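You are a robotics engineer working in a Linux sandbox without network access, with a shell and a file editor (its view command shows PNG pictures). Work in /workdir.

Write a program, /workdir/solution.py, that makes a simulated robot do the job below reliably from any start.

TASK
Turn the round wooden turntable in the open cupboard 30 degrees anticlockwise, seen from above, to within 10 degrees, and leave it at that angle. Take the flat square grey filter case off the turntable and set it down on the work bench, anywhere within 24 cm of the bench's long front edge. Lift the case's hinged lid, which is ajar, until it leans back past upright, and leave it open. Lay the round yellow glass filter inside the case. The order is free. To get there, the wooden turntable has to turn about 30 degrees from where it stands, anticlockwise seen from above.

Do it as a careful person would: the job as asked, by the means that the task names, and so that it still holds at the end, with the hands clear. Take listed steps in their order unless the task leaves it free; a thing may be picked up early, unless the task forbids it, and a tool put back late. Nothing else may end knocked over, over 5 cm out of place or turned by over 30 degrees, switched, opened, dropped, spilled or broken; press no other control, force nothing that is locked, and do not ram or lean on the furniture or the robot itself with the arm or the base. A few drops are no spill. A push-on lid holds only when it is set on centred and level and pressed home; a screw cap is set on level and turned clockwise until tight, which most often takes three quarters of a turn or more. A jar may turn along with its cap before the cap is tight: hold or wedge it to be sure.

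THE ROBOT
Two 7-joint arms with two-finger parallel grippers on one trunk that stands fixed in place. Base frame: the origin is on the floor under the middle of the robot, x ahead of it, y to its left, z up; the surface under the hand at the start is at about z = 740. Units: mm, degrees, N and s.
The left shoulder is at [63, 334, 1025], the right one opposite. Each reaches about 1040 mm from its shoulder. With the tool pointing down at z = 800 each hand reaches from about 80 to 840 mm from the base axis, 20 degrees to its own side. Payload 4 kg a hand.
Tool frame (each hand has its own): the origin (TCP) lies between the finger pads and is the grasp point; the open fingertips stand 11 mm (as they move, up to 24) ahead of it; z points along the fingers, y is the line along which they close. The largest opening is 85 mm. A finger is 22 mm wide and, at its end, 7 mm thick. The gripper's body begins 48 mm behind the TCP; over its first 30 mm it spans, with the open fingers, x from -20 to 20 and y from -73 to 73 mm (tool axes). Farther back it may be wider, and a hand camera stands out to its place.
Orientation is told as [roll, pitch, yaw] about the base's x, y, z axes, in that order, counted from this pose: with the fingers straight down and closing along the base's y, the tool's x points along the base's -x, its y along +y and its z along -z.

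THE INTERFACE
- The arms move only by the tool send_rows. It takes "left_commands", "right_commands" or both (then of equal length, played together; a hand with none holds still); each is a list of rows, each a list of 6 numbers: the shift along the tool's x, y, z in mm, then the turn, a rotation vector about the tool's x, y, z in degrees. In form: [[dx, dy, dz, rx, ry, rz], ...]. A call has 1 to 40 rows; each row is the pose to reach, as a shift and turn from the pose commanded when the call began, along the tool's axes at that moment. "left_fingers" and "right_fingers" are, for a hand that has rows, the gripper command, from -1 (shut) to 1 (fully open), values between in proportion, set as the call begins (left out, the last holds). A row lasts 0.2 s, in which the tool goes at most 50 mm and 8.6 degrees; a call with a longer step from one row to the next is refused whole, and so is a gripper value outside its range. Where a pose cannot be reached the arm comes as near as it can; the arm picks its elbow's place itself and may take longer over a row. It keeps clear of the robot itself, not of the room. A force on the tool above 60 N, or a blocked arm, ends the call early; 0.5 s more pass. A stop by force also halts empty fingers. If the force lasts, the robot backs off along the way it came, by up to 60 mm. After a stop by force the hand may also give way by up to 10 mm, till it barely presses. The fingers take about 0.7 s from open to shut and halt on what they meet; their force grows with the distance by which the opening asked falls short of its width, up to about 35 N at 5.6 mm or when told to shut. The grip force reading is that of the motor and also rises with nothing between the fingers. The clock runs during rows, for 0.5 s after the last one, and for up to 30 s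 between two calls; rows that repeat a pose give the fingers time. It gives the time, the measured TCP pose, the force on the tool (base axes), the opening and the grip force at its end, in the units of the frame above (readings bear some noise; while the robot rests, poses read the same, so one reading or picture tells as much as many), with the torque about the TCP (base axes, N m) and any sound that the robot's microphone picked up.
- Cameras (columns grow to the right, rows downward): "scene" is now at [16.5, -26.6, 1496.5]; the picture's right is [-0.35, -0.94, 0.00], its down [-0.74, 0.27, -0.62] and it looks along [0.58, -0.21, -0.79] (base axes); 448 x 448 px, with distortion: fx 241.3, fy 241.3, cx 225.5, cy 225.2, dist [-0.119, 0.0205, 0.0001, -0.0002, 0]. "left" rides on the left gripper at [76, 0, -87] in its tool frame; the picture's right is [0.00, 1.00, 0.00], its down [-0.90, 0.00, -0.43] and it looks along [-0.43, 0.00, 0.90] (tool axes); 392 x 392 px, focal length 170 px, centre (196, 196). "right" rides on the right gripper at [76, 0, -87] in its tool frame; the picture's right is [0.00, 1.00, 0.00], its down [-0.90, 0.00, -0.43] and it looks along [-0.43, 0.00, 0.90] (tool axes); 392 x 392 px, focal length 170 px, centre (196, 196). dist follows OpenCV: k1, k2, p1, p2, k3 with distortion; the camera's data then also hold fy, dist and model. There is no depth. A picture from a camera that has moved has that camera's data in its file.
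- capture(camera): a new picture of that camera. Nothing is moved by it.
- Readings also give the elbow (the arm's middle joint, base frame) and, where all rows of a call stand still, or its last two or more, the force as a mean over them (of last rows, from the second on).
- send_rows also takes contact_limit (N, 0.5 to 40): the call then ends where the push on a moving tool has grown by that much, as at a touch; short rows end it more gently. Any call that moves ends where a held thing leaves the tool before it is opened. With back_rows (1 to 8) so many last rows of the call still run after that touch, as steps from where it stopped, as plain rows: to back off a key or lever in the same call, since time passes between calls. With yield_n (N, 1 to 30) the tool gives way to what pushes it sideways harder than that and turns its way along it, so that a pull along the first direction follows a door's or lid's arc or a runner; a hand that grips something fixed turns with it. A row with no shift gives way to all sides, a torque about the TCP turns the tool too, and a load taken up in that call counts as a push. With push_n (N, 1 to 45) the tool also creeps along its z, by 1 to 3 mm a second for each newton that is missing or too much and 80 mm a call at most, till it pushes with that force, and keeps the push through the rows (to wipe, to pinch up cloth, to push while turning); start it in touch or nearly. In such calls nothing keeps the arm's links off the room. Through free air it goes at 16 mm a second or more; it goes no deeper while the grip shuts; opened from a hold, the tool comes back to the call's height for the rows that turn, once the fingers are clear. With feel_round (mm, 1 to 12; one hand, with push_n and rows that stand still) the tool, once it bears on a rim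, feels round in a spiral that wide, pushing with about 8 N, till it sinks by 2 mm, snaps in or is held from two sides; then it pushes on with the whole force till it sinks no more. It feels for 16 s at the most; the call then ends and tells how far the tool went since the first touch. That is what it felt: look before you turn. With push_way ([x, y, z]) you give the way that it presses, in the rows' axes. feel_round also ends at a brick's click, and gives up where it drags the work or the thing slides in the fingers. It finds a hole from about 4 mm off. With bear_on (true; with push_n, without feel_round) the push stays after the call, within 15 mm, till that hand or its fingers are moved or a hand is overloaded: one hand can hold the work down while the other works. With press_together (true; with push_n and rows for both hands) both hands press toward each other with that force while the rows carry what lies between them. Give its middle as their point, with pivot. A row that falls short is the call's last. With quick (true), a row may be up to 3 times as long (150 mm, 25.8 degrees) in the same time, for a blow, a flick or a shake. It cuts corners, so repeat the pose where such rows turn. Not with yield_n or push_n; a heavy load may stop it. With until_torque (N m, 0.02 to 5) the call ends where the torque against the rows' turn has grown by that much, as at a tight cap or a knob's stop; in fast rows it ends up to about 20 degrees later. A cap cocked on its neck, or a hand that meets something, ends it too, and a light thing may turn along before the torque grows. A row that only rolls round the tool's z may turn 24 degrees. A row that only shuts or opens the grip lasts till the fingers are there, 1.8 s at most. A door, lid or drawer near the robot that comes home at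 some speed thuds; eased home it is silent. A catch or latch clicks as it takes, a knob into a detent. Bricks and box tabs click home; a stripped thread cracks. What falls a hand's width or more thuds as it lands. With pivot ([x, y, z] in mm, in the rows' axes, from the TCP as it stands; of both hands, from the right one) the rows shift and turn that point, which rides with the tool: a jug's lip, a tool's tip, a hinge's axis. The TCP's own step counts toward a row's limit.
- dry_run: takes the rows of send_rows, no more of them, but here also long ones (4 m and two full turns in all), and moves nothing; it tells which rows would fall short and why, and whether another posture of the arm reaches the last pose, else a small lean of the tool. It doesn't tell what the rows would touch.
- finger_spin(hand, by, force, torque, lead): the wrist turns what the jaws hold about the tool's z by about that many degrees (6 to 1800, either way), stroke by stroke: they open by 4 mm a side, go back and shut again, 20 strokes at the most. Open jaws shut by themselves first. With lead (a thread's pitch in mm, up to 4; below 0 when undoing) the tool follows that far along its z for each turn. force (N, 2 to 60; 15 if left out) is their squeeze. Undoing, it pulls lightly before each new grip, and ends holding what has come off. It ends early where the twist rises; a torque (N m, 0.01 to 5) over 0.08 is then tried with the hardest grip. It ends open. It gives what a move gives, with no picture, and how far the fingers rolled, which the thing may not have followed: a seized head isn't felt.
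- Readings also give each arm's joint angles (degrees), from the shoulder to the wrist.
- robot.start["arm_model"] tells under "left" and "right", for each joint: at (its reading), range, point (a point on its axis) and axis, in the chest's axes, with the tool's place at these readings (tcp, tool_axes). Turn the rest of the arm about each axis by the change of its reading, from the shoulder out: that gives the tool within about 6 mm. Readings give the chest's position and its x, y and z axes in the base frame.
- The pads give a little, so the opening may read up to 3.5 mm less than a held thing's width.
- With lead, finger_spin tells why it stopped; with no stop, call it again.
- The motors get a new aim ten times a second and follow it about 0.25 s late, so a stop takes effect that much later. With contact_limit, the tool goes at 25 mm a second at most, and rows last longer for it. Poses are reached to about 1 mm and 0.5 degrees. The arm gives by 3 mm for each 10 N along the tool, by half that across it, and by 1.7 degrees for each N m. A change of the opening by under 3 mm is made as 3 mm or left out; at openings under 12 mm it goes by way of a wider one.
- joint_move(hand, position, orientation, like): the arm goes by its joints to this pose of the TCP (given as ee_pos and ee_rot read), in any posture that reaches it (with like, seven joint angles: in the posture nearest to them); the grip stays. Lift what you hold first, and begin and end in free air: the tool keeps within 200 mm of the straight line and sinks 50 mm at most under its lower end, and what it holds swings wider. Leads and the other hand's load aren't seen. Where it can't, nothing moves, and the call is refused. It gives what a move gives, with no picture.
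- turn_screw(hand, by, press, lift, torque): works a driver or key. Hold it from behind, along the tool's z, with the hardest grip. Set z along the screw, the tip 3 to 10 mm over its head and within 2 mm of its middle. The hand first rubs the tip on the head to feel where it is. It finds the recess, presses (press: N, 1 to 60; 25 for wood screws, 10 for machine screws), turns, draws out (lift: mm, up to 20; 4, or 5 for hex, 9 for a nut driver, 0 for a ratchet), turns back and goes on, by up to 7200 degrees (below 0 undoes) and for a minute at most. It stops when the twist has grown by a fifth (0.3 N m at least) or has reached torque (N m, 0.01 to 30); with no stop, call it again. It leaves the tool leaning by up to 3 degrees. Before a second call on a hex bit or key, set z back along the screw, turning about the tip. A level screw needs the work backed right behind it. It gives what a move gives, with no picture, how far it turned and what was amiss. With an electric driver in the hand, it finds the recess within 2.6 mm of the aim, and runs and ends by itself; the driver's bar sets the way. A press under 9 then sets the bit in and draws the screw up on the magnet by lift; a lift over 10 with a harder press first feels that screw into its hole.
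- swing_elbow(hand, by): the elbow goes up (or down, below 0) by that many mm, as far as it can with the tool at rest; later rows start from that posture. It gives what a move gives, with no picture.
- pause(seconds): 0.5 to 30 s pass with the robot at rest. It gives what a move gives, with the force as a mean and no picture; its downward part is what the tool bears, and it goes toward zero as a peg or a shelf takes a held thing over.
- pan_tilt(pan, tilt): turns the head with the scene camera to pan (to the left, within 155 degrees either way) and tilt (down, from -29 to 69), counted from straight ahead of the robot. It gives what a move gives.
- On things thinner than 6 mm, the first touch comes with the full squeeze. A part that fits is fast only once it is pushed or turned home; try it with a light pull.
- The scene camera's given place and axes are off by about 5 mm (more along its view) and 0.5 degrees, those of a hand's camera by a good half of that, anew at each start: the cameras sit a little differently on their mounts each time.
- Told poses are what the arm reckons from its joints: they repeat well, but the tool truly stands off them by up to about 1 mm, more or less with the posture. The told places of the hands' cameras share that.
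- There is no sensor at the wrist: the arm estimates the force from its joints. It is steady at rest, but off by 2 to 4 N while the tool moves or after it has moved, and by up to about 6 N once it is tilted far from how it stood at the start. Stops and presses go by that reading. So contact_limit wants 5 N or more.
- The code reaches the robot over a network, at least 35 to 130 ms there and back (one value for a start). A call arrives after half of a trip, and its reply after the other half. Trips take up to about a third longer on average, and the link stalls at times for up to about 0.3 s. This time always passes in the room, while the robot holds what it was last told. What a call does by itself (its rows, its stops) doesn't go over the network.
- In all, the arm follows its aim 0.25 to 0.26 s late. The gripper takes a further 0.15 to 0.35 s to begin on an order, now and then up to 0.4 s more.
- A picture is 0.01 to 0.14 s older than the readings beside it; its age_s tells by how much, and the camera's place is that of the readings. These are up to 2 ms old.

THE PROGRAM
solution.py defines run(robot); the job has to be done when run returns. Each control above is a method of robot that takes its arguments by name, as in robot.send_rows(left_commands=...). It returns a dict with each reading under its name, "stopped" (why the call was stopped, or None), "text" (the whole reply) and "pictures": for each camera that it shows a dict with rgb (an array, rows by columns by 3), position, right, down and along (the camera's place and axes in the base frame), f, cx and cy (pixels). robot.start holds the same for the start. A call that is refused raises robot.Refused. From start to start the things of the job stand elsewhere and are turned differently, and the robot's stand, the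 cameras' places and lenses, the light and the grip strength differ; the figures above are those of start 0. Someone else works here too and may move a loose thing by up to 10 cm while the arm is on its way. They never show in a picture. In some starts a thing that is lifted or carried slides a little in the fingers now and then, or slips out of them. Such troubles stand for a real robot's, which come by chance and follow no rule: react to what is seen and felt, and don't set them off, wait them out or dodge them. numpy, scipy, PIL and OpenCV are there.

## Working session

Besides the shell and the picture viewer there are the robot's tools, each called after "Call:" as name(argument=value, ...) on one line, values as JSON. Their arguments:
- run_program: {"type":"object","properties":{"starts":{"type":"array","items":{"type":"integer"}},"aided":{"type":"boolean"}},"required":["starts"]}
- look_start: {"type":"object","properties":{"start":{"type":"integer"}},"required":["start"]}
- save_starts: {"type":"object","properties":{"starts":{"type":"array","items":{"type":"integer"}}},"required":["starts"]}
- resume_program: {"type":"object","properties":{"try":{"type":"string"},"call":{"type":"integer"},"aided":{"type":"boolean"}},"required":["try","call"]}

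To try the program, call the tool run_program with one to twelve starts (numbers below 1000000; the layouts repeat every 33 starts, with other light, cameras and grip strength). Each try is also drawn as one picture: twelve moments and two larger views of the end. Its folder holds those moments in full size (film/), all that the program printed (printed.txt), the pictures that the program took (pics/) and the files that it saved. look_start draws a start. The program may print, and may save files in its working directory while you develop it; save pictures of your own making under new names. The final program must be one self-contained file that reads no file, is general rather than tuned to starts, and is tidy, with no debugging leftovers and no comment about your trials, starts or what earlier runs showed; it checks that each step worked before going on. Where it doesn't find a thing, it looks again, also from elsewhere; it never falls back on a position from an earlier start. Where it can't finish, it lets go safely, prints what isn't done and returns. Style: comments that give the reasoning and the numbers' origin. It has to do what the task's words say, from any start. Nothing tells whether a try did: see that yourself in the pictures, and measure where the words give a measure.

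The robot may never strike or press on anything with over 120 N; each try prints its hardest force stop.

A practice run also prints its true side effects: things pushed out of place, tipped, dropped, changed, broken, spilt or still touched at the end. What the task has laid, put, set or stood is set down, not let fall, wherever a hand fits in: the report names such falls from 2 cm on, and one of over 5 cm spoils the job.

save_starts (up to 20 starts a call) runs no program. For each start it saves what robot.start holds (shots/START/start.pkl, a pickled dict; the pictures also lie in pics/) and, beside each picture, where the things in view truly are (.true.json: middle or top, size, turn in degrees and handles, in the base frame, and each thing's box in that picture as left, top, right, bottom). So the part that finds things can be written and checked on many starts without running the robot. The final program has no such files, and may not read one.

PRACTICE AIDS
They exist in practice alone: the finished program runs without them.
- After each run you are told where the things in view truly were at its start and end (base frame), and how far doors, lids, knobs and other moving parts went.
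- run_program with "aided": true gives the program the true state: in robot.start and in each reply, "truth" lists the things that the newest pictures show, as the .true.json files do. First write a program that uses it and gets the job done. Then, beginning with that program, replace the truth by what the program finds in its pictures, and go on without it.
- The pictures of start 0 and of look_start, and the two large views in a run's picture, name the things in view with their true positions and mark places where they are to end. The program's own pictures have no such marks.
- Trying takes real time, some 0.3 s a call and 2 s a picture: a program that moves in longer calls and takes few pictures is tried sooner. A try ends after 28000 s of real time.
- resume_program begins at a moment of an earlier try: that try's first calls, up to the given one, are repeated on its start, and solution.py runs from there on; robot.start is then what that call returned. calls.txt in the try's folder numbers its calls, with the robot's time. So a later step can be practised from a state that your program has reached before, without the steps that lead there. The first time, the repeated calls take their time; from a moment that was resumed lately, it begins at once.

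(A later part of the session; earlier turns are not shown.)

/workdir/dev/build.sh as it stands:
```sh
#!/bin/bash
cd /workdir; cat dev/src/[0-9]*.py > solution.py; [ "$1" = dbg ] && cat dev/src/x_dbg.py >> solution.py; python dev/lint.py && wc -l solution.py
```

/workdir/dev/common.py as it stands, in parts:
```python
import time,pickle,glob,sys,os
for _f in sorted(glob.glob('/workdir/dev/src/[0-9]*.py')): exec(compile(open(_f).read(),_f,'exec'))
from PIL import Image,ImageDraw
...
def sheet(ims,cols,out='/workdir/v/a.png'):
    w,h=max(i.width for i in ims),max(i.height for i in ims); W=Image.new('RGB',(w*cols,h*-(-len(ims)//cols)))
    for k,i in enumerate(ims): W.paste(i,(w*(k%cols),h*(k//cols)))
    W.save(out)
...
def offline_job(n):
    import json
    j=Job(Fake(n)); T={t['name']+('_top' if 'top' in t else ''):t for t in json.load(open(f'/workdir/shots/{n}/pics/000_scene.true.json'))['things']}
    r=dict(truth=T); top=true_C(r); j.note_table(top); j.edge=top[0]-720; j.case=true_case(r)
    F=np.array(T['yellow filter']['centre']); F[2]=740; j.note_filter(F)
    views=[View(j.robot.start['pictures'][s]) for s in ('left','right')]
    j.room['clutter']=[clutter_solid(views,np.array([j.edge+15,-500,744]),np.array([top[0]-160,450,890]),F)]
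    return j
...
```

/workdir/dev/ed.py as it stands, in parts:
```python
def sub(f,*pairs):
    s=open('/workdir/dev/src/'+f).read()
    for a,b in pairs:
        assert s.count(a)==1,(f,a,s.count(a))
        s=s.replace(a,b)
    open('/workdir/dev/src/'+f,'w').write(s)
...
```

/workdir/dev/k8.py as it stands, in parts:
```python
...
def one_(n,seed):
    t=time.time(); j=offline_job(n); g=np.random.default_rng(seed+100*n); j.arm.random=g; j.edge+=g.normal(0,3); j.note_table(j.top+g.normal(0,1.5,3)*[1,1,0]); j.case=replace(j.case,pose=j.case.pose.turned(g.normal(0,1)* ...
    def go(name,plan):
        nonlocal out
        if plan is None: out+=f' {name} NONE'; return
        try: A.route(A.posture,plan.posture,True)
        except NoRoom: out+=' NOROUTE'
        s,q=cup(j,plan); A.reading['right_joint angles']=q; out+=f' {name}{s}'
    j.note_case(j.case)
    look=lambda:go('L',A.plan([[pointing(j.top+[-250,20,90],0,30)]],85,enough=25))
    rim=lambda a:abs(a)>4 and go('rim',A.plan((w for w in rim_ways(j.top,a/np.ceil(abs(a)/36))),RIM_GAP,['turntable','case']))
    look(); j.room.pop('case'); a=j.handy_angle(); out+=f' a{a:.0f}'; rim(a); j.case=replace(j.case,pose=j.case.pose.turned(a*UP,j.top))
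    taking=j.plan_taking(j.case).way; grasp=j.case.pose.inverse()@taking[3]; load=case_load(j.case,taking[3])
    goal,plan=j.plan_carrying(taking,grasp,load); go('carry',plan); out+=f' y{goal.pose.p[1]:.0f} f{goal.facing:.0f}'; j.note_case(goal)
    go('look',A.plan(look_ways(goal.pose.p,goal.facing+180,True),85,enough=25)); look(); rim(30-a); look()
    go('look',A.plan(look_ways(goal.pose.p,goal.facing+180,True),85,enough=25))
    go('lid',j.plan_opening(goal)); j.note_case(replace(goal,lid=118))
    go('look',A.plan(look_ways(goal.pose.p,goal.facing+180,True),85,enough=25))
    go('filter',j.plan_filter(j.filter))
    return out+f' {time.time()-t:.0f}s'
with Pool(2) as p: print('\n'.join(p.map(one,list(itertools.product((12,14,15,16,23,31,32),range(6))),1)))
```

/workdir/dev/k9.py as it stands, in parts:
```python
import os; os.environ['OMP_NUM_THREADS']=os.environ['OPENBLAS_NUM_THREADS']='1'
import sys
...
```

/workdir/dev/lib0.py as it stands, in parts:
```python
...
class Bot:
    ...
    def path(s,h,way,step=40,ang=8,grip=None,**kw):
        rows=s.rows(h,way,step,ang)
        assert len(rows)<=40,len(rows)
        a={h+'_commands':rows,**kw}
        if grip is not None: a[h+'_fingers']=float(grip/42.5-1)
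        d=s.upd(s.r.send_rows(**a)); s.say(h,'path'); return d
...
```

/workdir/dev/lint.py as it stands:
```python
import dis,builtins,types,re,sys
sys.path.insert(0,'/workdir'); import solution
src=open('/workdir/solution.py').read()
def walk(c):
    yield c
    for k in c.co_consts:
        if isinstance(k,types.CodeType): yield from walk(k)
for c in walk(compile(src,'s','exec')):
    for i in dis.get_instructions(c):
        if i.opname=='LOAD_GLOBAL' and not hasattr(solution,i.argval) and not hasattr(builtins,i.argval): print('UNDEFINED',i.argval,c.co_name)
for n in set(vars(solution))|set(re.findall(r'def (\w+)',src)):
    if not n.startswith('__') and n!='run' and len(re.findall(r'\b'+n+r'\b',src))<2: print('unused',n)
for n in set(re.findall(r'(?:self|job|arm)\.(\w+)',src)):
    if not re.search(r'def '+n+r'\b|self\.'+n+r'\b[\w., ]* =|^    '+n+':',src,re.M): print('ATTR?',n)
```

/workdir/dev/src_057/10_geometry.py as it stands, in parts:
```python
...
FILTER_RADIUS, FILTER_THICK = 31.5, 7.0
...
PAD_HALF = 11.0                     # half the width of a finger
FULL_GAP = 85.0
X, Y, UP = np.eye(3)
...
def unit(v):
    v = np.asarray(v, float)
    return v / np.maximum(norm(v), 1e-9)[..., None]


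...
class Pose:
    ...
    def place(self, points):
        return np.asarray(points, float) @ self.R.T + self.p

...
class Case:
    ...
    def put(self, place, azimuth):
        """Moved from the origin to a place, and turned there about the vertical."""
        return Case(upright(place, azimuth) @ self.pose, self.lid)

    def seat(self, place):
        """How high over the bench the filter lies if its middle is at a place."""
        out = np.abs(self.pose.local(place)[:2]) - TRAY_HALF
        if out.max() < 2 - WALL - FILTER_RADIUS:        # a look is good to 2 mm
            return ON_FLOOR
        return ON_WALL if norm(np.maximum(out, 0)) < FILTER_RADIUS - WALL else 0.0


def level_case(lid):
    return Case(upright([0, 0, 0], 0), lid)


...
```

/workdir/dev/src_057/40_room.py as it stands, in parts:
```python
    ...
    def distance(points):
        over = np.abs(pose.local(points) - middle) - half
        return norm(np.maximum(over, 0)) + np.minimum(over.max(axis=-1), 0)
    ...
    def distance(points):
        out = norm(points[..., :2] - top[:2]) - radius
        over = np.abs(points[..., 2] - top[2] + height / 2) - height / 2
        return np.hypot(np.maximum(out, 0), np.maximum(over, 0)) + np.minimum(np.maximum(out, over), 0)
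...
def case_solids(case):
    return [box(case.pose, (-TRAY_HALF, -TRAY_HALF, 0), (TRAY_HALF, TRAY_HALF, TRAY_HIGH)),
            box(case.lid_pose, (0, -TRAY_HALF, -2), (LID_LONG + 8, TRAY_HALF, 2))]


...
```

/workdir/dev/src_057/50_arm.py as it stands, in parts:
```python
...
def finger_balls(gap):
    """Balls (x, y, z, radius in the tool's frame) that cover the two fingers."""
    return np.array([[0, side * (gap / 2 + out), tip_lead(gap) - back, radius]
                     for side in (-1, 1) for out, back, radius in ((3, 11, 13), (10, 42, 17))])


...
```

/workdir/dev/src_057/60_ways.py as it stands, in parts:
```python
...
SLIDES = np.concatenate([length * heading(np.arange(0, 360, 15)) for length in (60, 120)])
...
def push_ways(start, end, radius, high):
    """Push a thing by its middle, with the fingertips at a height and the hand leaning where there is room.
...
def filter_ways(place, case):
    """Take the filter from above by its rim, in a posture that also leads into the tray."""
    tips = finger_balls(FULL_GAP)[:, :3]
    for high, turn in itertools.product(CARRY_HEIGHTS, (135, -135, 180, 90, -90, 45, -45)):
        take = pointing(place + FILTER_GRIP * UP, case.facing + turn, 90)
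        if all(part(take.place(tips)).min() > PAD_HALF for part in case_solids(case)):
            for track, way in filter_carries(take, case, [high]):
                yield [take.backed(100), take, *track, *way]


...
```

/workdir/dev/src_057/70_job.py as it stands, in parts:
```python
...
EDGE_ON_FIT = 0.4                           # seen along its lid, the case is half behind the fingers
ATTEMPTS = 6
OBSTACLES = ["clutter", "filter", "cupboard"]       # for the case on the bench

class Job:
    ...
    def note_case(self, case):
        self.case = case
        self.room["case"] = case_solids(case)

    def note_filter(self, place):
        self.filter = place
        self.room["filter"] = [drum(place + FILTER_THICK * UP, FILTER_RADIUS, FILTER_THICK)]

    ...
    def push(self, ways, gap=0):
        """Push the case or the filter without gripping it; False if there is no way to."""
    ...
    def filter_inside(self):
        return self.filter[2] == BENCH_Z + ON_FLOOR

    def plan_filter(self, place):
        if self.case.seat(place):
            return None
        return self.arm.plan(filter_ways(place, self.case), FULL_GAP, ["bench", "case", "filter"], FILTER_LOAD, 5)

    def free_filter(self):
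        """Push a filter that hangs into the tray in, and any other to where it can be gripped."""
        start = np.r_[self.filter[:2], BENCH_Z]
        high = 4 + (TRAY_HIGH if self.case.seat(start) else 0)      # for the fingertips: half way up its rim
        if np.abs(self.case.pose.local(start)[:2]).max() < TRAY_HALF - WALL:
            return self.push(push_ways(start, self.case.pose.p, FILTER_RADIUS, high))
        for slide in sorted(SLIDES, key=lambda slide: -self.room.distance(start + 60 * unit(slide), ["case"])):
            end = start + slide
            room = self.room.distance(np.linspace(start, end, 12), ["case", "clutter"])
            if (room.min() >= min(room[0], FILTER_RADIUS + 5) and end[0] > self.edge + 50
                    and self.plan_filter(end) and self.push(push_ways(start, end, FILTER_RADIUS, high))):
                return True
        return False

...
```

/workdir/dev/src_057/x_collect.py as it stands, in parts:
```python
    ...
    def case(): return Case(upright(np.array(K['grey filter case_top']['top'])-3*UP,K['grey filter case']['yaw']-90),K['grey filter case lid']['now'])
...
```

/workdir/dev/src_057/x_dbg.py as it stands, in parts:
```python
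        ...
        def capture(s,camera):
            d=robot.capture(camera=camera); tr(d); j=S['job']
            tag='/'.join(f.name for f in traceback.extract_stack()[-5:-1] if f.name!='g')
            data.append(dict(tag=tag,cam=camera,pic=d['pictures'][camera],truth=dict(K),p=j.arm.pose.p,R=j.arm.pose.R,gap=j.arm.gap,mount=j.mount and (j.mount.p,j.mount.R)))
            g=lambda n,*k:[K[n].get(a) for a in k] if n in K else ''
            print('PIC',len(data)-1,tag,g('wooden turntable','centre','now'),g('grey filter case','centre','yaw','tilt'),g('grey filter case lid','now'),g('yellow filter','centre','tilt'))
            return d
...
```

View /workdir/v/a.png

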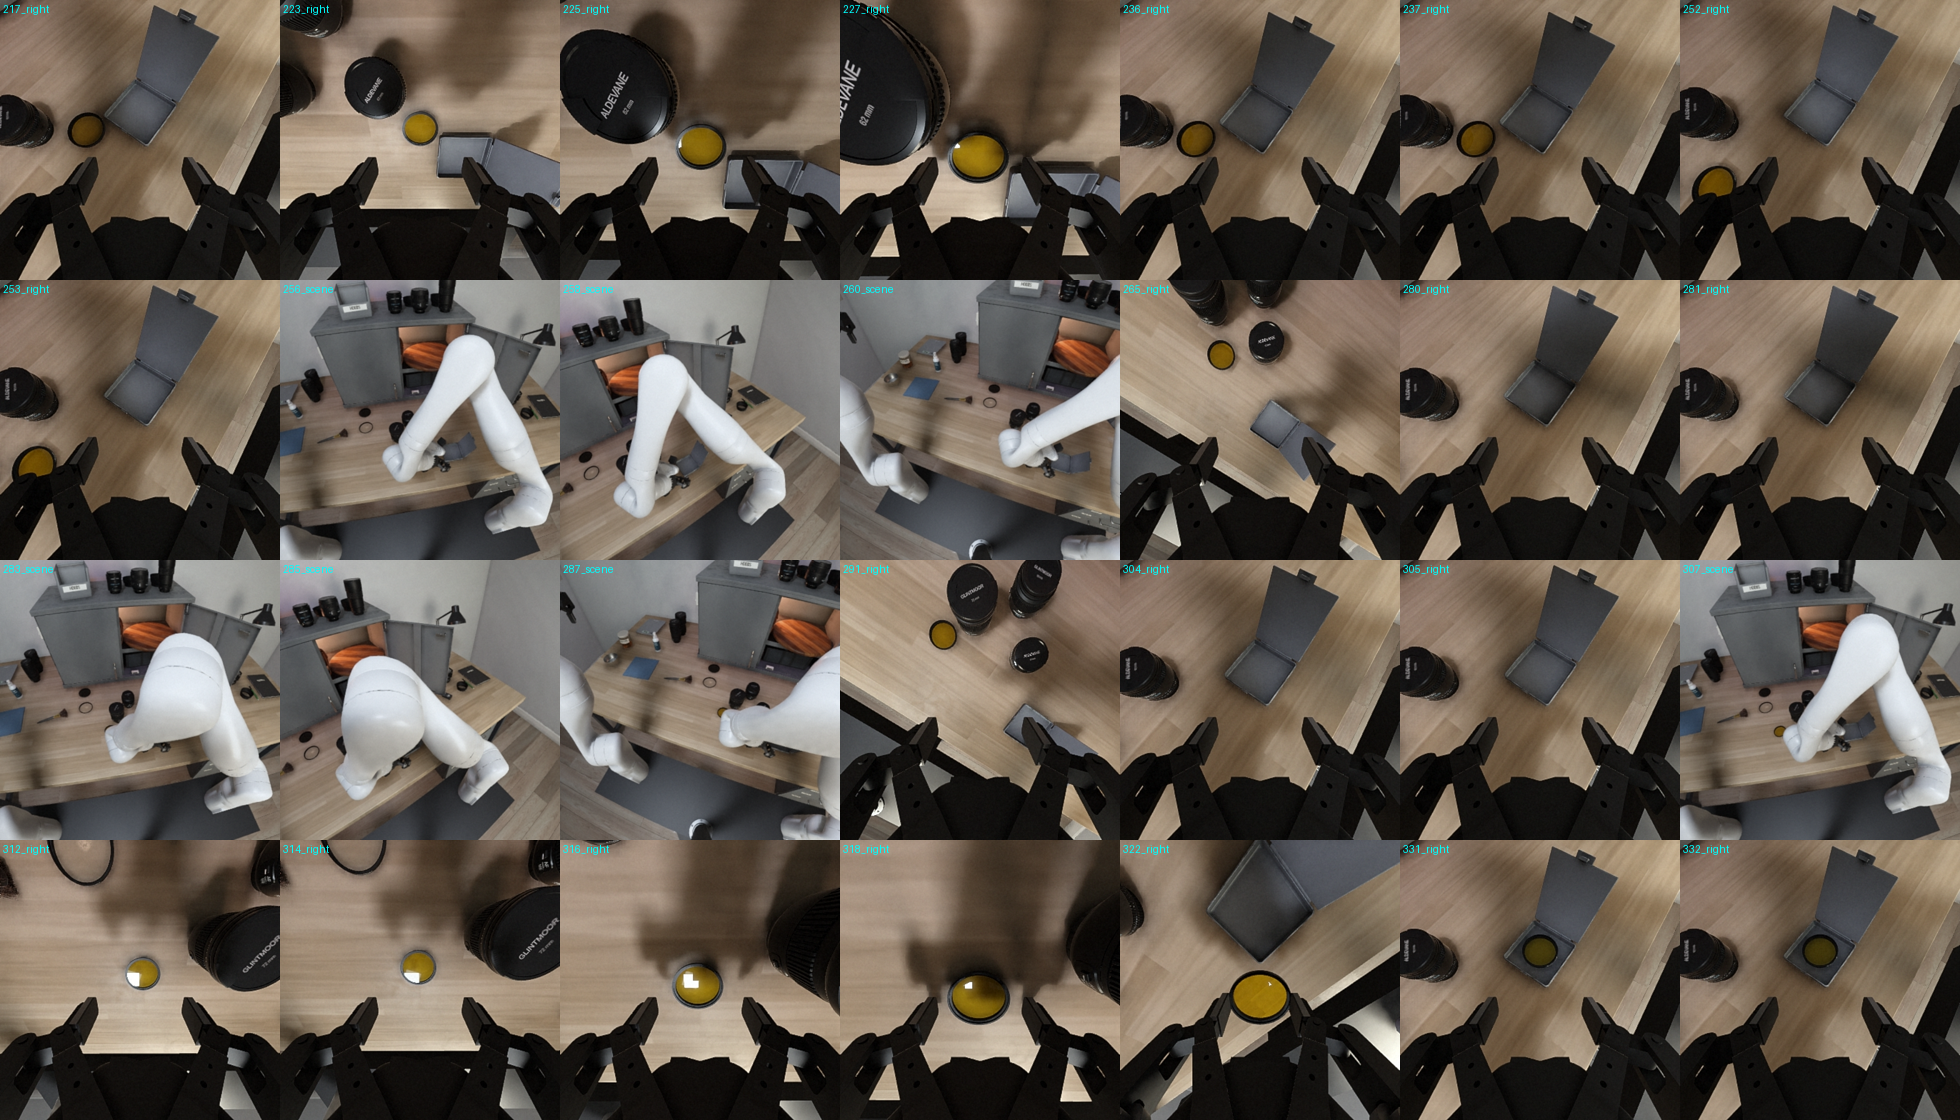

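```bash
cd /workdir && md5sum solution.py && grep -n capture runs/057_start243/calls.txt | tail -30 | head -9; sed -n 183,216p runs/057_start243/calls.txt | tr '\n' ';'
```

```text
a5c100e448cc288fd5276b4b7dca0149  solution.py
179:179 588.5 s capture
188:188 603.4 s capture
189:189 607.8 s capture
194:194 619.9 s capture
196:196 623.4 s capture
198:198 625.4 s capture
207:207 641.8 s capture
208:208 646.5 s capture
222:222 679.9 s capture
183 596.5 s send_rows;184 598.0 s send_rows;185 599.4 s send_rows;186 601.4 s joint_move;187 603.3 s joint_move;188 603.4 s capture;189 607.8 s capture;190 612.7 s joint_move;191 615.5 s joint_move;192 618.2 s joint_move;193 619.9 s joint_move;194 619.9 s capture;195 623.3 s send_rows;196 623.4 s capture;197 625.4 s send_rows;198 625.4 s capture;199 627.2 s send_rows;200 629.6 s send_rows;201 631.2 s send_rows;202 632.4 s send_rows;203 634.5 s joint_move;204 636.8 s joint_move;205 639.3 s joint_move;206 641.7 s joint_move;207 641.8 s capture;208 646.5 s capture;209 649.4 s send_rows;210 650.8 s joint_move;211 653.2 s joint_move;212 655.6 s joint_move;213 657.6 s joint_move;214 666.1 s send_rows;215 668.1 s send_rows;216 668.9 s send_rows;
```

```bash
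cd /workdir && cat > solution.py <<'E'
def run(robot):
    s=robot.start
    print({k:s[k] for k in s if k.startswith('right') or k in('stopped','clock','sound')})
    robot.capture(camera='right')
E
```

```text
(no output)
```

Call:
resume_program(try="057_start243", call=199)

```text
start 243: the program ran to its end; ended at 627 s after 1 calls; force stops 0; side effects: filter yellow is still touched; picture: runs/058_start243/film.png
truly, at the start (base frame, mm): wooden turntable middle [960.0, -240.0, 973.0], turned to -0.0 degrees (shut 0.0, open 360.0); grey filter case middle [884.0, -135.0, 990.0], turned -135.0 degrees; bench front strip top [365.0, -50.0, 740.0], turned -90.0 degrees; grey filter case lid middle [888.0, -138.0, 1020.0], turned to 24.6 degrees (shut 0.0, open 125.0); yellow filter middle [374.0, 47.0, 743.0], turned 21.0 degrees; grey filter case top [885.0, -135.0, 986.0], turned -135.0 degrees; wide-angle lens front cap middle [532.0, 18.0, 841.0], turned -70.0 degrees; wide-angle lens focus ring middle [532.0, 18.0, 804.0], turned to 0.0 degrees (shut 0.0, open 120.0); wide-angle lens middle [532.0, 18.0, 792.0], turned -70.0 degrees
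truly, at the end (base frame, mm): wooden turntable middle [960.0, -240.0, 973.0], turned to 29.7 degrees (shut 0.0, open 360.0); grey filter case middle [403.0, -238.0, 747.0], turned 179.0 degrees; bench front strip top [365.0, -50.0, 740.0], turned -90.0 degrees; grey filter case lid middle [402.0, -311.0, 798.0], turned to 118.2 degrees (shut 0.0, open 125.0); yellow filter middle [466.0, -149.0, 744.0], turned 15.0 degrees; grey filter case top [403.0, -239.0, 743.0], turned 179.0 degrees; ultra-wide lens middle [530.0, -120.0, 771.0], turned -115.0 degrees; ultra-wide lens aperture ring middle [530.0, -120.0, 760.0], turned to 0.0 degrees (shut 0.0, open 51.0); ultra-wide lens focus ring middle [530.0, -120.0, 787.0], turned to 0.0 degrees (shut 0.0, open 120.0); ultra-wide lens front cap middle [530.0, -120.0, 799.0], turned -115.0 degrees; reportage lens middle [622.0, -50.0, 786.0], turned -82.0 degrees; reportage lens focus ring middle [622.0, -50.0, 799.0], turned to 0.0 degrees (shut 0.0, open 120.0); wide-angle lens middle [532.0, 18.0, 792.0], turned -70.0 degrees; wide-angle lens focus ring middle [532.0, 18.0, 804.0], turned to 0.0 degrees (shut 0.0, open 120.0); reportage lens front cap middle [622.0, -50.0, 829.0], turned -82.0 degrees; wide-angle lens front cap middle [532.0, 18.0, 841.0], turned -70.0 degrees
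truly, parts that move: wooden turntable turns from 0 (shut) to 360 (open) degrees: -0 at the start, -0 to 29.7 on the way, 29.7 at the end; grey filter case lid turns from 0 (shut) to 125 (open) degrees: 24.6 at the start, 24.6 to 118.4 on the way, 118.2 at the end; wide-angle lens focus ring turns from 0 (shut) to 120 (open) degrees: 0 at the start, 0 to 0 on the way, 0 at the end; right cupboard door turns from 0 (shut) to 128 (open) degrees: 128 at the start, 128 to 128 on the way, 128 at the end; ultra-wide lens focus ring turns from 0 (shut) to 120 (open) degrees: 0 at the start, 0 to 0 on the way, 0 at the end; left cupboard door turns from 0 (shut) to 125 (open) degrees: 0 at the start, 0 to 0 on the way, 0 at the end; macro lens aperture ring turns from 0 (shut) to 60 (open) degrees: 0 at the start, 0 to 0 on the way, 0 at the end; reportage lens focus ring turns from 0 (shut) to 120 (open) degrees: 0 at the start, 0 to 0 on the way, 0 at the end
{'stopped': None, 'clock': 627.2, 'right_ee_pos': [464.3, -176.3, 770.4], 'right_ee_rot': [0.2, 0.5, -179.6], 'right_wrist_force': [0.2, -6.5, 22.2], 'right_mean force': [0.02, -4.96, 17.32], 'right_torque': [-0.18, 0.23, 0.13], 'right_finger_gap': 0.0, 'right_grasp_force': 21.7, 'right_joint angles': [30.1, 39.9, 13.4, 109.6, -15.7, 31.9, -6.0], 'right_elbow': [297.0, -199.1, 1346.0], "right joints allow a turn about the tool's z of": [210.0, -250.0]}
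```

```bash
cd /workdir && dev/build.sh >/dev/null; python - <<'E'
exec(open('/workdir/dev/common.py').read())
sheet([Image.open(f).convert('RGB').point(lambda x:255*(x/255)**0.6).resize((700,700),Image.BICUBIC) for f in ['runs/057_start243/pics/227_right.png',glob.glob('runs/058_start243/pics/*_right.png')[0]]],2)
E
```

```text
(no output)
```

View /workdir/v/a.png

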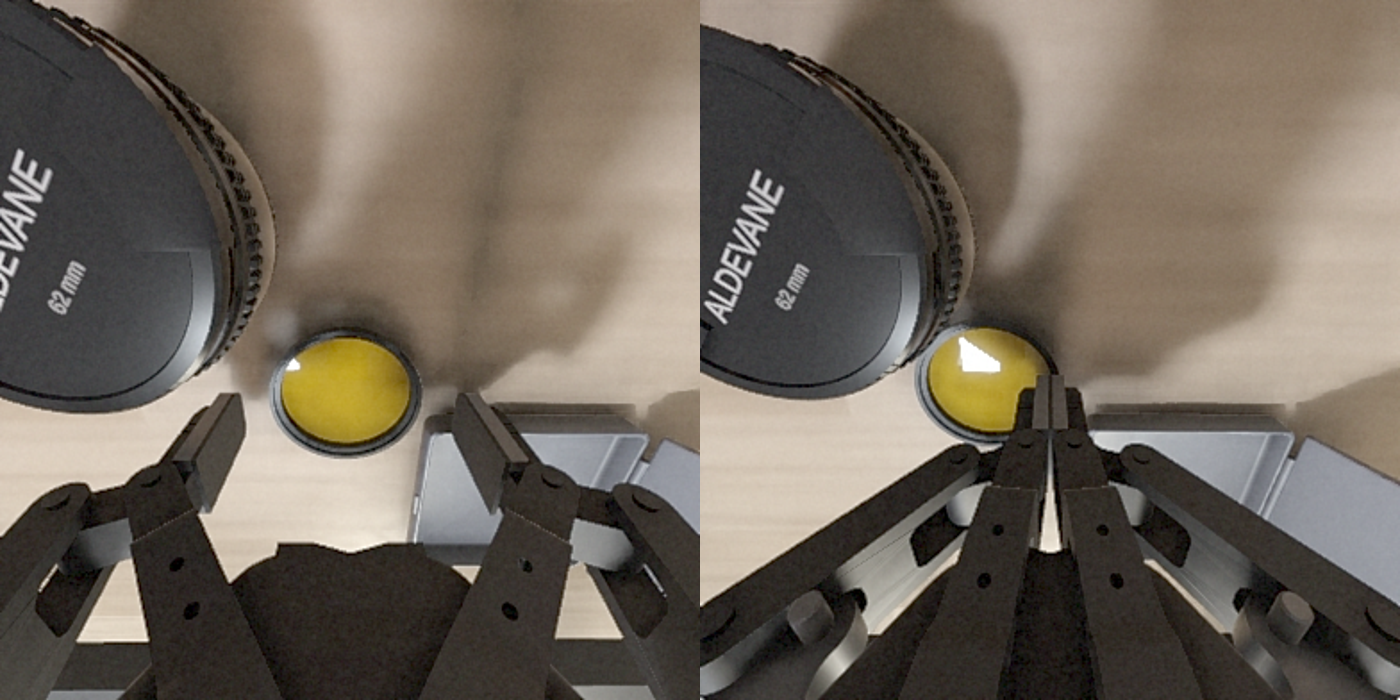

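```bash
cd /workdir && python - <<'E'
import sys; sys.path.insert(0,'dev')
from ed import *
sub('60_ways.py',("""    tips = finger_balls(FULL_GAP)[:, :3]
""","""    fingers = finger_balls(FULL_GAP)
"""),("""        if all(part(take.place(tips)).min() > PAD_HALF for part in case_solids(case)):
""","""        # A finger that came down on the tray's wall would drag it; 4 mm cover the error of two looks.
        if all((part(take.place(fingers[:, :3])) - fingers[:, 3]).min() > 4 for part in case_solids(case)):
"""))
sub('70_job.py',("ATTEMPTS = 6\n","ATTEMPTS = 10                               # one slip can cost three: the slip, a push, a new grip\n"),
("""        for slide in sorted(SLIDES, key=lambda slide: -self.room.distance(start + 60 * unit(slide), ["case"])):
            end = start + slide
""","""        slides = sorted(SLIDES, key=lambda slide: -self.room.distance(start + 60 * unit(slide), ["case"]))
        # Slanting fingers may leave it half its radius short, so a push that allows for that goes first.
        for short, slide in itertools.product((FILTER_RADIUS / 2, 0), slides):
            end = start + slide
"""),("""                    and self.plan_filter(end) and self.push(push_ways(start, end, FILTER_RADIUS, high))):
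""","""                    and self.plan_filter(end) and self.plan_filter(end - short * unit(slide))
                    and self.push(push_ways(start, end, FILTER_RADIUS, high))):
"""))
E
dev/build.sh; cat > dev/k11.py <<'E'
import os; os.environ['OMP_NUM_THREADS']=os.environ['OPENBLAS_NUM_THREADS']='1'
import sys
exec(open('/workdir/dev/common.py').read().replace('dev/src/','dev/'+sys.argv[1]+'/'))
j=offline_job(12); S=[]; j.arm.travel=S.append; j.arm.feel=j.arm.withdraw=lambda *a,**k:None
def state(x,y):
    f=np.array([x,y,740.]); j.note_filter(f+j.case.seat(f)*UP)
    if j.filter_inside(): return 'i'
    if j.plan_filter(j.filter): return '.'
    return 'p' if j.free_filter() else 'X'
for cy,x,y in ((-256,464,-174),(-238,466,-152),(-238,466,-42),(-238,468,62)):
    j.note_case(level_case(118).put([403,cy,740],89)); S.clear(); t=time.time(); s=state(x,y)
    print(x,y,s,S and (S[0].way[2].p-S[0].way[1].p).round(),f'{time.time()-t:.0f}s')
j.note_case(level_case(118).put([403,-256,740],89))
for x in range(480,300,-20):
    print(x,' '.join(state(x,y) for y in range(-100,-290,-20)),flush=True)
E
(timeout 560 python dev/k11.py src_057 > /tmp/f0.txt & timeout 560 python dev/k11.py src > /tmp/f1.txt; wait); paste /tmp/f0.txt /tmp/f1.txt
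```

```text
ATTR? pop
ATTR? get
1750 solution.py
464 -174 p [-40. 149.   0.] 0s	464 -174 p [-40. 149.   0.] 1s
466 -152 p [-34. 126.   0.] 4s	466 -152 p [-34. 126.   0.] 5s
466 -42 p [-34. 126.   0.] 1s	466 -42 p [-34. 126.   0.] 2s
468 62 p [ 0. 94.  0.] 1s	468 62 p [ 0. 94.  0.] 2s
480 X p p p p . . . . .	480 X p p p p . . . . .
460 p p p p . p p p p p	460 p p p p . p p p p p
440 p p p p . p p p p p	440 p p p p . p p p p p
420 . . . . . p p p p p	420 . . . . . p p p p p
400 . . . . . p p p i X	400 . . . . . p p p i X
380 . . . . . p p p p p	380 . . . . . p p p p p
360 . . . . p p p p p p	360 . . . . p p p p p p
340 . . . . . p p p p X	340 . . . . . p p p p X
320 . . . . . . . . . .	320 . . . . . . . . . .
```

```bash
cd /workdir && cat dev/src/[0-9]*.py | cmp - solution.py && echo same && awk '{ if (length($0)>m) m=length($0) } END {print m, NR}' solution.py && python3 -c "import ast;ast.parse(open('solution.py').read())" && diff dev/final_candidate_3.py solution.py; ls
```

```text
same
116 1750
1074c1074
<     tips = finger_balls(FULL_GAP)[:, :3]
---
>     fingers = finger_balls(FULL_GAP)
1077c1077,1078
<         if all(part(take.place(tips)).min() > PAD_HALF for part in case_solids(case)):
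---
>         # A finger that came down on the tray's wall would drag it; 4 mm cover the error of two looks.
>         if all((part(take.place(fingers[:, :3])) - fingers[:, 3]).min() > 4 for part in case_solids(case)):
1102c1103
< ATTEMPTS = 6
---
> ATTEMPTS = 10                               # one slip can cost three: the slip, a push, a new grip
1631c1632,1634
<         for slide in sorted(SLIDES, key=lambda slide: -self.room.distance(start + 60 * unit(slide), ["case"])):
---
>         slides = sorted(SLIDES, key=lambda slide: -self.room.distance(start + 60 * unit(slide), ["case"]))
>         # Slanting fingers may leave it half its radius short, so a push that allows for that goes first.
>         for short, slide in itertools.product((FILTER_RADIUS / 2, 0), slides):
1635c1638,1639
<                     and self.plan_filter(end) and self.push(push_ways(start, end, FILTER_RADIUS, high))):
---
>                     and self.plan_filter(end) and self.plan_filter(end - short * unit(slide))
>                     and self.push(push_ways(start, end, FILTER_RADIUS, high))):
dev
pics
runs
shots
solution.py
start0
tab.py
v
```

Call:
run_program(starts=[276,278,279,280,287,295,296,264,265,271,284,288])

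```text
start 276: the program ran to its end; ended at 205 s after 98 calls; force stops 0; side effects: none; picture: runs/059_start276/film.png
truly, at the start (base frame, mm): wooden turntable middle [960.0, -240.0, 973.0], turned to -0.0 degrees (shut 0.0, open 360.0); grey filter case middle [884.0, -135.0, 990.0], turned -135.0 degrees; bench front strip top [365.0, -50.0, 740.0], turned -90.0 degrees; grey filter case lid middle [888.0, -138.0, 1020.0], turned to 24.6 degrees (shut 0.0, open 125.0); yellow filter middle [374.0, 47.0, 743.0], turned 21.0 degrees; grey filter case top [885.0, -135.0, 986.0], turned -135.0 degrees; wide-angle lens front cap middle [532.0, 18.0, 841.0], turned -70.0 degrees; wide-angle lens focus ring middle [532.0, 18.0, 804.0], turned to 0.0 degrees (shut 0.0, open 120.0)
truly, at the end (base frame, mm): wooden turntable middle [960.0, -240.0, 973.0], turned to 29.5 degrees (shut 0.0, open 360.0); grey filter case middle [413.0, -308.0, 747.0], turned 178.0 degrees; bench front strip top [365.0, -50.0, 740.0], turned -90.0 degrees; grey filter case lid middle [410.0, -381.0, 798.0], turned to 118.1 degrees (shut 0.0, open 125.0); yellow filter middle [412.0, -310.0, 747.0], turned 20.0 degrees; grey filter case top [413.0, -309.0, 743.0], turned 178.0 degrees; ultra-wide lens front cap middle [530.0, -120.0, 799.0], turned -115.0 degrees; ultra-wide lens focus ring middle [530.0, -120.0, 787.0], turned to 0.0 degrees (shut 0.0, open 120.0); ultra-wide lens middle [530.0, -120.0, 771.0], turned -115.0 degrees; ultra-wide lens aperture ring middle [530.0, -120.0, 760.0], turned to 0.0 degrees (shut 0.0, open 51.0); wide-angle lens front cap middle [532.0, 18.0, 841.0], turned -70.0 degrees; reportage lens front cap middle [622.0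, -50.0, 829.0], turned -82.0 degrees; wide-angle lens focus ring middle [532.0, 18.0, 804.0], turned to 0.0 degrees (shut 0.0, open 120.0); wide-angle lens middle [532.0, 18.0, 792.0], turned -70.0 degrees; reportage lens focus ring middle [622.0, -50.0, 799.0], turned to 0.0 degrees (shut 0.0, open 120.0); reportage lens middle [622.0, -50.0, 786.0], turned -82.0 degrees
truly, parts that move: wooden turntable turns from 0 (shut) to 360 (open) degrees: -0 at the start, -0 to 29.5 on the way, 29.5 at the end; grey filter case lid turns from 0 (shut) to 125 (open) degrees: 24.6 at the start, 24.5 to 118.1 on the way, 118.1 at the end; wide-angle lens focus ring turns from 0 (shut) to 120 (open) degrees: 0 at the start, 0 to 0 on the way, 0 at the end; cupboard wing latch turns from 0 (shut) to 90 (open) degrees: 90 at the start, 90 to 90 on the way, 90 at the end; right cupboard door turns from 0 (shut) to 128 (open) degrees: 128 at the start, 128 to 128 on the way, 128 at the end; telephoto lens aperture ring turns from 0 (shut) to 51 (open) degrees: 0 at the start, 0 to 0 on the way, 0 at the end; portrait lens focus ring turns from 0 (shut) to 120 (open) degrees: 0 at the start, 0 to 0 on the way, 0 at the end; ultra-wide lens focus ring turns from 0 (shut) to 120 (open) degrees: 0 at the start, 0 to 0 on the way, 0 at the end
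Done: turntable at 30 degrees, lid at 122 degrees.

start 278: the program ran to its end; ended at 223 s after 101 calls; force stops 0; side effects: none; picture: runs/059_start278/film.png
truly, at the start (base frame, mm): wooden turntable middle [910.0, -190.0, 973.0], turned to -0.0 degrees (shut 0.0, open 360.0); grey filter case middle [822.0, -103.0, 990.0], turned -81.0 degrees; bench front strip top [315.0, 0.0, 740.0], turned -90.0 degrees; grey filter case lid middle [827.0, -103.0, 1020.0], turned to 24.6 degrees (shut 0.0, open 125.0); yellow filter middle [327.0, 82.0, 743.0], turned -137.0 degrees; grey filter case top [823.0, -103.0, 986.0], turned -81.0 degrees; wide-angle lens front cap middle [482.0, 68.0, 841.0], turned -70.0 degrees; cupboard wing latch middle [540.0, -545.0, 1172.0], turned to 90.0 degrees (shut 0.0, open 90.0); wide-angle lens focus ring middle [482.0, 68.0, 804.0], turned to 0.0 degrees (shut 0.0, open 120.0); wide-angle lens middle [482.0, 68.0, 792.0], turned -70.0 degrees; reportage lens front cap middle [572.0, 0.0, 829.0], turned -82.0 degrees; ultra-wide lens front cap middle [480.0, -70.0, 799.0], turned -115.0 degrees
truly, at the end (base frame, mm): wooden turntable middle [910.0, -190.0, 973.0], turned to 28.8 degrees (shut 0.0, open 360.0); grey filter case middle [346.0, -256.0, 747.0], turned -165.0 degrees; bench front strip top [315.0, 0.0, 740.0], turned -90.0 degrees; grey filter case lid middle [365.0, -327.0, 797.0], turned to 118.8 degrees (shut 0.0, open 125.0); yellow filter middle [346.0, -258.0, 747.0], turned -137.0 degrees; grey filter case top [346.0, -257.0, 743.0], turned -165.0 degrees; ultra-wide lens front cap middle [480.0, -70.0, 799.0], turned -115.0 degrees; ultra-wide lens focus ring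 middle [480.0, -70.0, 787.0], turned to 0.0 degrees (shut 0.0, open 120.0); ultra-wide lens middle [480.0, -70.0, 771.0], turned -115.0 degrees; ultra-wide lens aperture ring middle [480.0, -70.0, 760.0], turned to 0.0 degrees (shut 0.0, open 51.0); right cupboard door middle [646.0, -455.0, 990.0], turned to 128.0 degrees (shut 0.0, open 128.0); wide-angle lens front cap middle [482.0, 68.0, 841.0], turned -70.0 degrees; reportage lens front cap middle [572.0, 0.0, 829.0], turned -82.0 degrees; wide-angle lens focus ring middle [482.0, 68.0, 804.0], turned to 0.0 degrees (shut 0.0, open 120.0); reportage lens focus ring middle [572.0, 0.0, 799.0], turned to 0.0 degrees (shut 0.0, open 120.0); wide-angle lens middle [482.0, 68.0, 792.0], turned -70.0 degrees
truly, parts that move: wooden turntable turns from 0 (shut) to 360 (open) degrees: -0 at the start, -0.2 to 28.8 on the way, 28.8 at the end; grey filter case lid turns from 0 (shut) to 125 (open) degrees: 24.6 at the start, 22.5 to 118.8 on the way, 118.8 at the end; cupboard wing latch turns from 0 (shut) to 90 (open) degrees: 90 at the start, 90 to 90 on the way, 90 at the end; wide-angle lens focus ring turns from 0 (shut) to 120 (open) degrees: 0 at the start, 0 to 0 on the way, 0 at the end; right cupboard door turns from 0 (shut) to 128 (open) degrees: 128 at the start, 128 to 128 on the way, 128 at the end; telephoto lens aperture ring turns from 0 (shut) to 51 (open) degrees: 0 at the start, 0 to 0 on the way, 0 at the end; portrait lens focus ring turns from 0 (shut) to 120 (open) degrees: 0 at the start, 0 to 0 on the way, 0 at the end; telephoto lens focus ring turns from 0 (shut) to 120 (open) degrees: 0 at the start, 0 to 0 on the way, 0 at the end
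Done: turntable at 29 degrees, lid at 119 degrees.

start 279: the program ran to its end; ended at 596 s after 148 calls; force stops 0; side effects: none; picture: runs/059_start279/film.png
truly, at the start (base frame, mm): wooden turntable middle [910.0, -190.0, 973.0], turned to -0.0 degrees (shut 0.0, open 360.0); grey filter case middle [854.0, -118.0, 990.0], turned -72.0 degrees; bench front strip top [315.0, 0.0, 740.0], turned -90.0 degrees; grey filter case lid middle [859.0, -117.0, 1020.0], turned to 24.6 degrees (shut 0.0, open 125.0); yellow filter middle [321.0, 82.0, 743.0], turned -117.0 degrees; grey filter case top [855.0, -118.0, 986.0], turned -72.0 degrees; wide-angle lens front cap middle [482.0, 68.0, 841.0], turned -70.0 degrees; wide-angle lens focus ring middle [482.0, 68.0, 804.0], turned to 0.0 degrees (shut 0.0, open 120.0); wide-angle lens middle [482.0, 68.0, 792.0], turned -70.0 degrees; reportage lens front cap middle [572.0, 0.0, 829.0], turned -82.0 degrees; cupboard wing latch middle [540.0, -545.0, 1172.0], turned to 90.0 degrees (shut 0.0, open 90.0); ultra-wide lens front cap middle [480.0, -70.0, 799.0], turned -115.0 degrees
truly, at the end (base frame, mm): wooden turntable middle [910.0, -190.0, 973.0], turned to 29.0 degrees (shut 0.0, open 360.0); grey filter case middle [335.0, -500.0, 747.0], turned -119.0 degrees; bench front strip top [315.0, 0.0, 740.0], turned -90.0 degrees; grey filter case lid middle [398.0, -536.0, 798.0], turned to 117.9 degrees (shut 0.0, open 125.0); yellow filter middle [337.0, -501.0, 747.0], turned -117.0 degrees; grey filter case top [335.0, -501.0, 743.0], turned -119.0 degrees; ultra-wide lens front cap middle [480.0, -70.0, 799.0], turned -115.0 degrees; ultra-wide lens focus ring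 middle [480.0, -70.0, 787.0], turned to 0.0 degrees (shut 0.0, open 120.0); ultra-wide lens middle [480.0, -70.0, 771.0], turned -115.0 degrees; ultra-wide lens aperture ring middle [480.0, -70.0, 760.0], turned to 0.0 degrees (shut 0.0, open 51.0); right cupboard door middle [646.0, -455.0, 990.0], turned to 128.0 degrees (shut 0.0, open 128.0); wide-angle lens front cap middle [482.0, 68.0, 841.0], turned -70.0 degrees; reportage lens front cap middle [572.0, 0.0, 829.0], turned -82.0 degrees; wide-angle lens focus ring middle [482.0, 68.0, 804.0], turned to 0.0 degrees (shut 0.0, open 120.0); reportage lens focus ring middle [572.0, 0.0, 799.0], turned to 0.0 degrees (shut 0.0, open 120.0); wide-angle lens middle [482.0, 68.0, 792.0], turned -70.0 degrees
truly, parts that move: wooden turntable turns from 0 (shut) to 360 (open) degrees: -0 at the start, -0.1 to 29 on the way, 29 at the end; grey filter case lid turns from 0 (shut) to 125 (open) degrees: 24.6 at the start, 24 to 117.9 on the way, 117.9 at the end; wide-angle lens focus ring turns from 0 (shut) to 120 (open) degrees: 0 at the start, 0 to 0 on the way, 0 at the end; cupboard wing latch turns from 0 (shut) to 90 (open) degrees: 90 at the start, 90 to 90 on the way, 90 at the end; right cupboard door turns from 0 (shut) to 128 (open) degrees: 128 at the start, 128 to 128 on the way, 128 at the end; telephoto lens aperture ring turns from 0 (shut) to 51 (open) degrees: 0 at the start, 0 to 0 on the way, 0 at the end; telephoto lens focus ring turns from 0 (shut) to 120 (open) degrees: 0 at the start, 0 to 0 on the way, 0 at the end; ultra-wide lens focus ring turns from 0 (shut) to 120 (open) degrees: 0 at the start, 0 to 0 on the way, 0 at the end
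setting the case on the bench: stopped in row 8 (right hand): the held thing left the tool; the commanded pose is now the measured one
Done: turntable at 29 degrees, lid at 117 degrees.

start 280: the program ran to its end; ended at 386 s after 164 calls; force stops 0; side effects: none; picture: runs/059_start280/film.png
truly, at the start (base frame, mm): wooden turntable middle [910.0, -190.0, 973.0], turned to -0.0 degrees (shut 0.0, open 360.0); grey filter case middle [832.0, -114.0, 990.0], turned 45.0 degrees; bench front strip top [315.0, 0.0, 740.0], turned -90.0 degrees; grey filter case lid middle [828.0, -110.0, 1020.0], turned to 24.6 degrees (shut 0.0, open 125.0); yellow filter middle [360.0, 55.0, 743.0], turned -128.0 degrees; grey filter case top [831.0, -113.0, 986.0], turned 45.0 degrees; wide-angle lens front cap middle [482.0, 68.0, 841.0], turned -70.0 degrees; cupboard wing latch middle [540.0, -545.0, 1172.0], turned to 90.0 degrees (shut 0.0, open 90.0); wide-angle lens focus ring middle [482.0, 68.0, 804.0], turned to 0.0 degrees (shut 0.0, open 120.0); wide-angle lens middle [482.0, 68.0, 792.0], turned -70.0 degrees; reportage lens front cap middle [572.0, 0.0, 829.0], turned -82.0 degrees; ultra-wide lens front cap middle [480.0, -70.0, 799.0], turned -115.0 degrees
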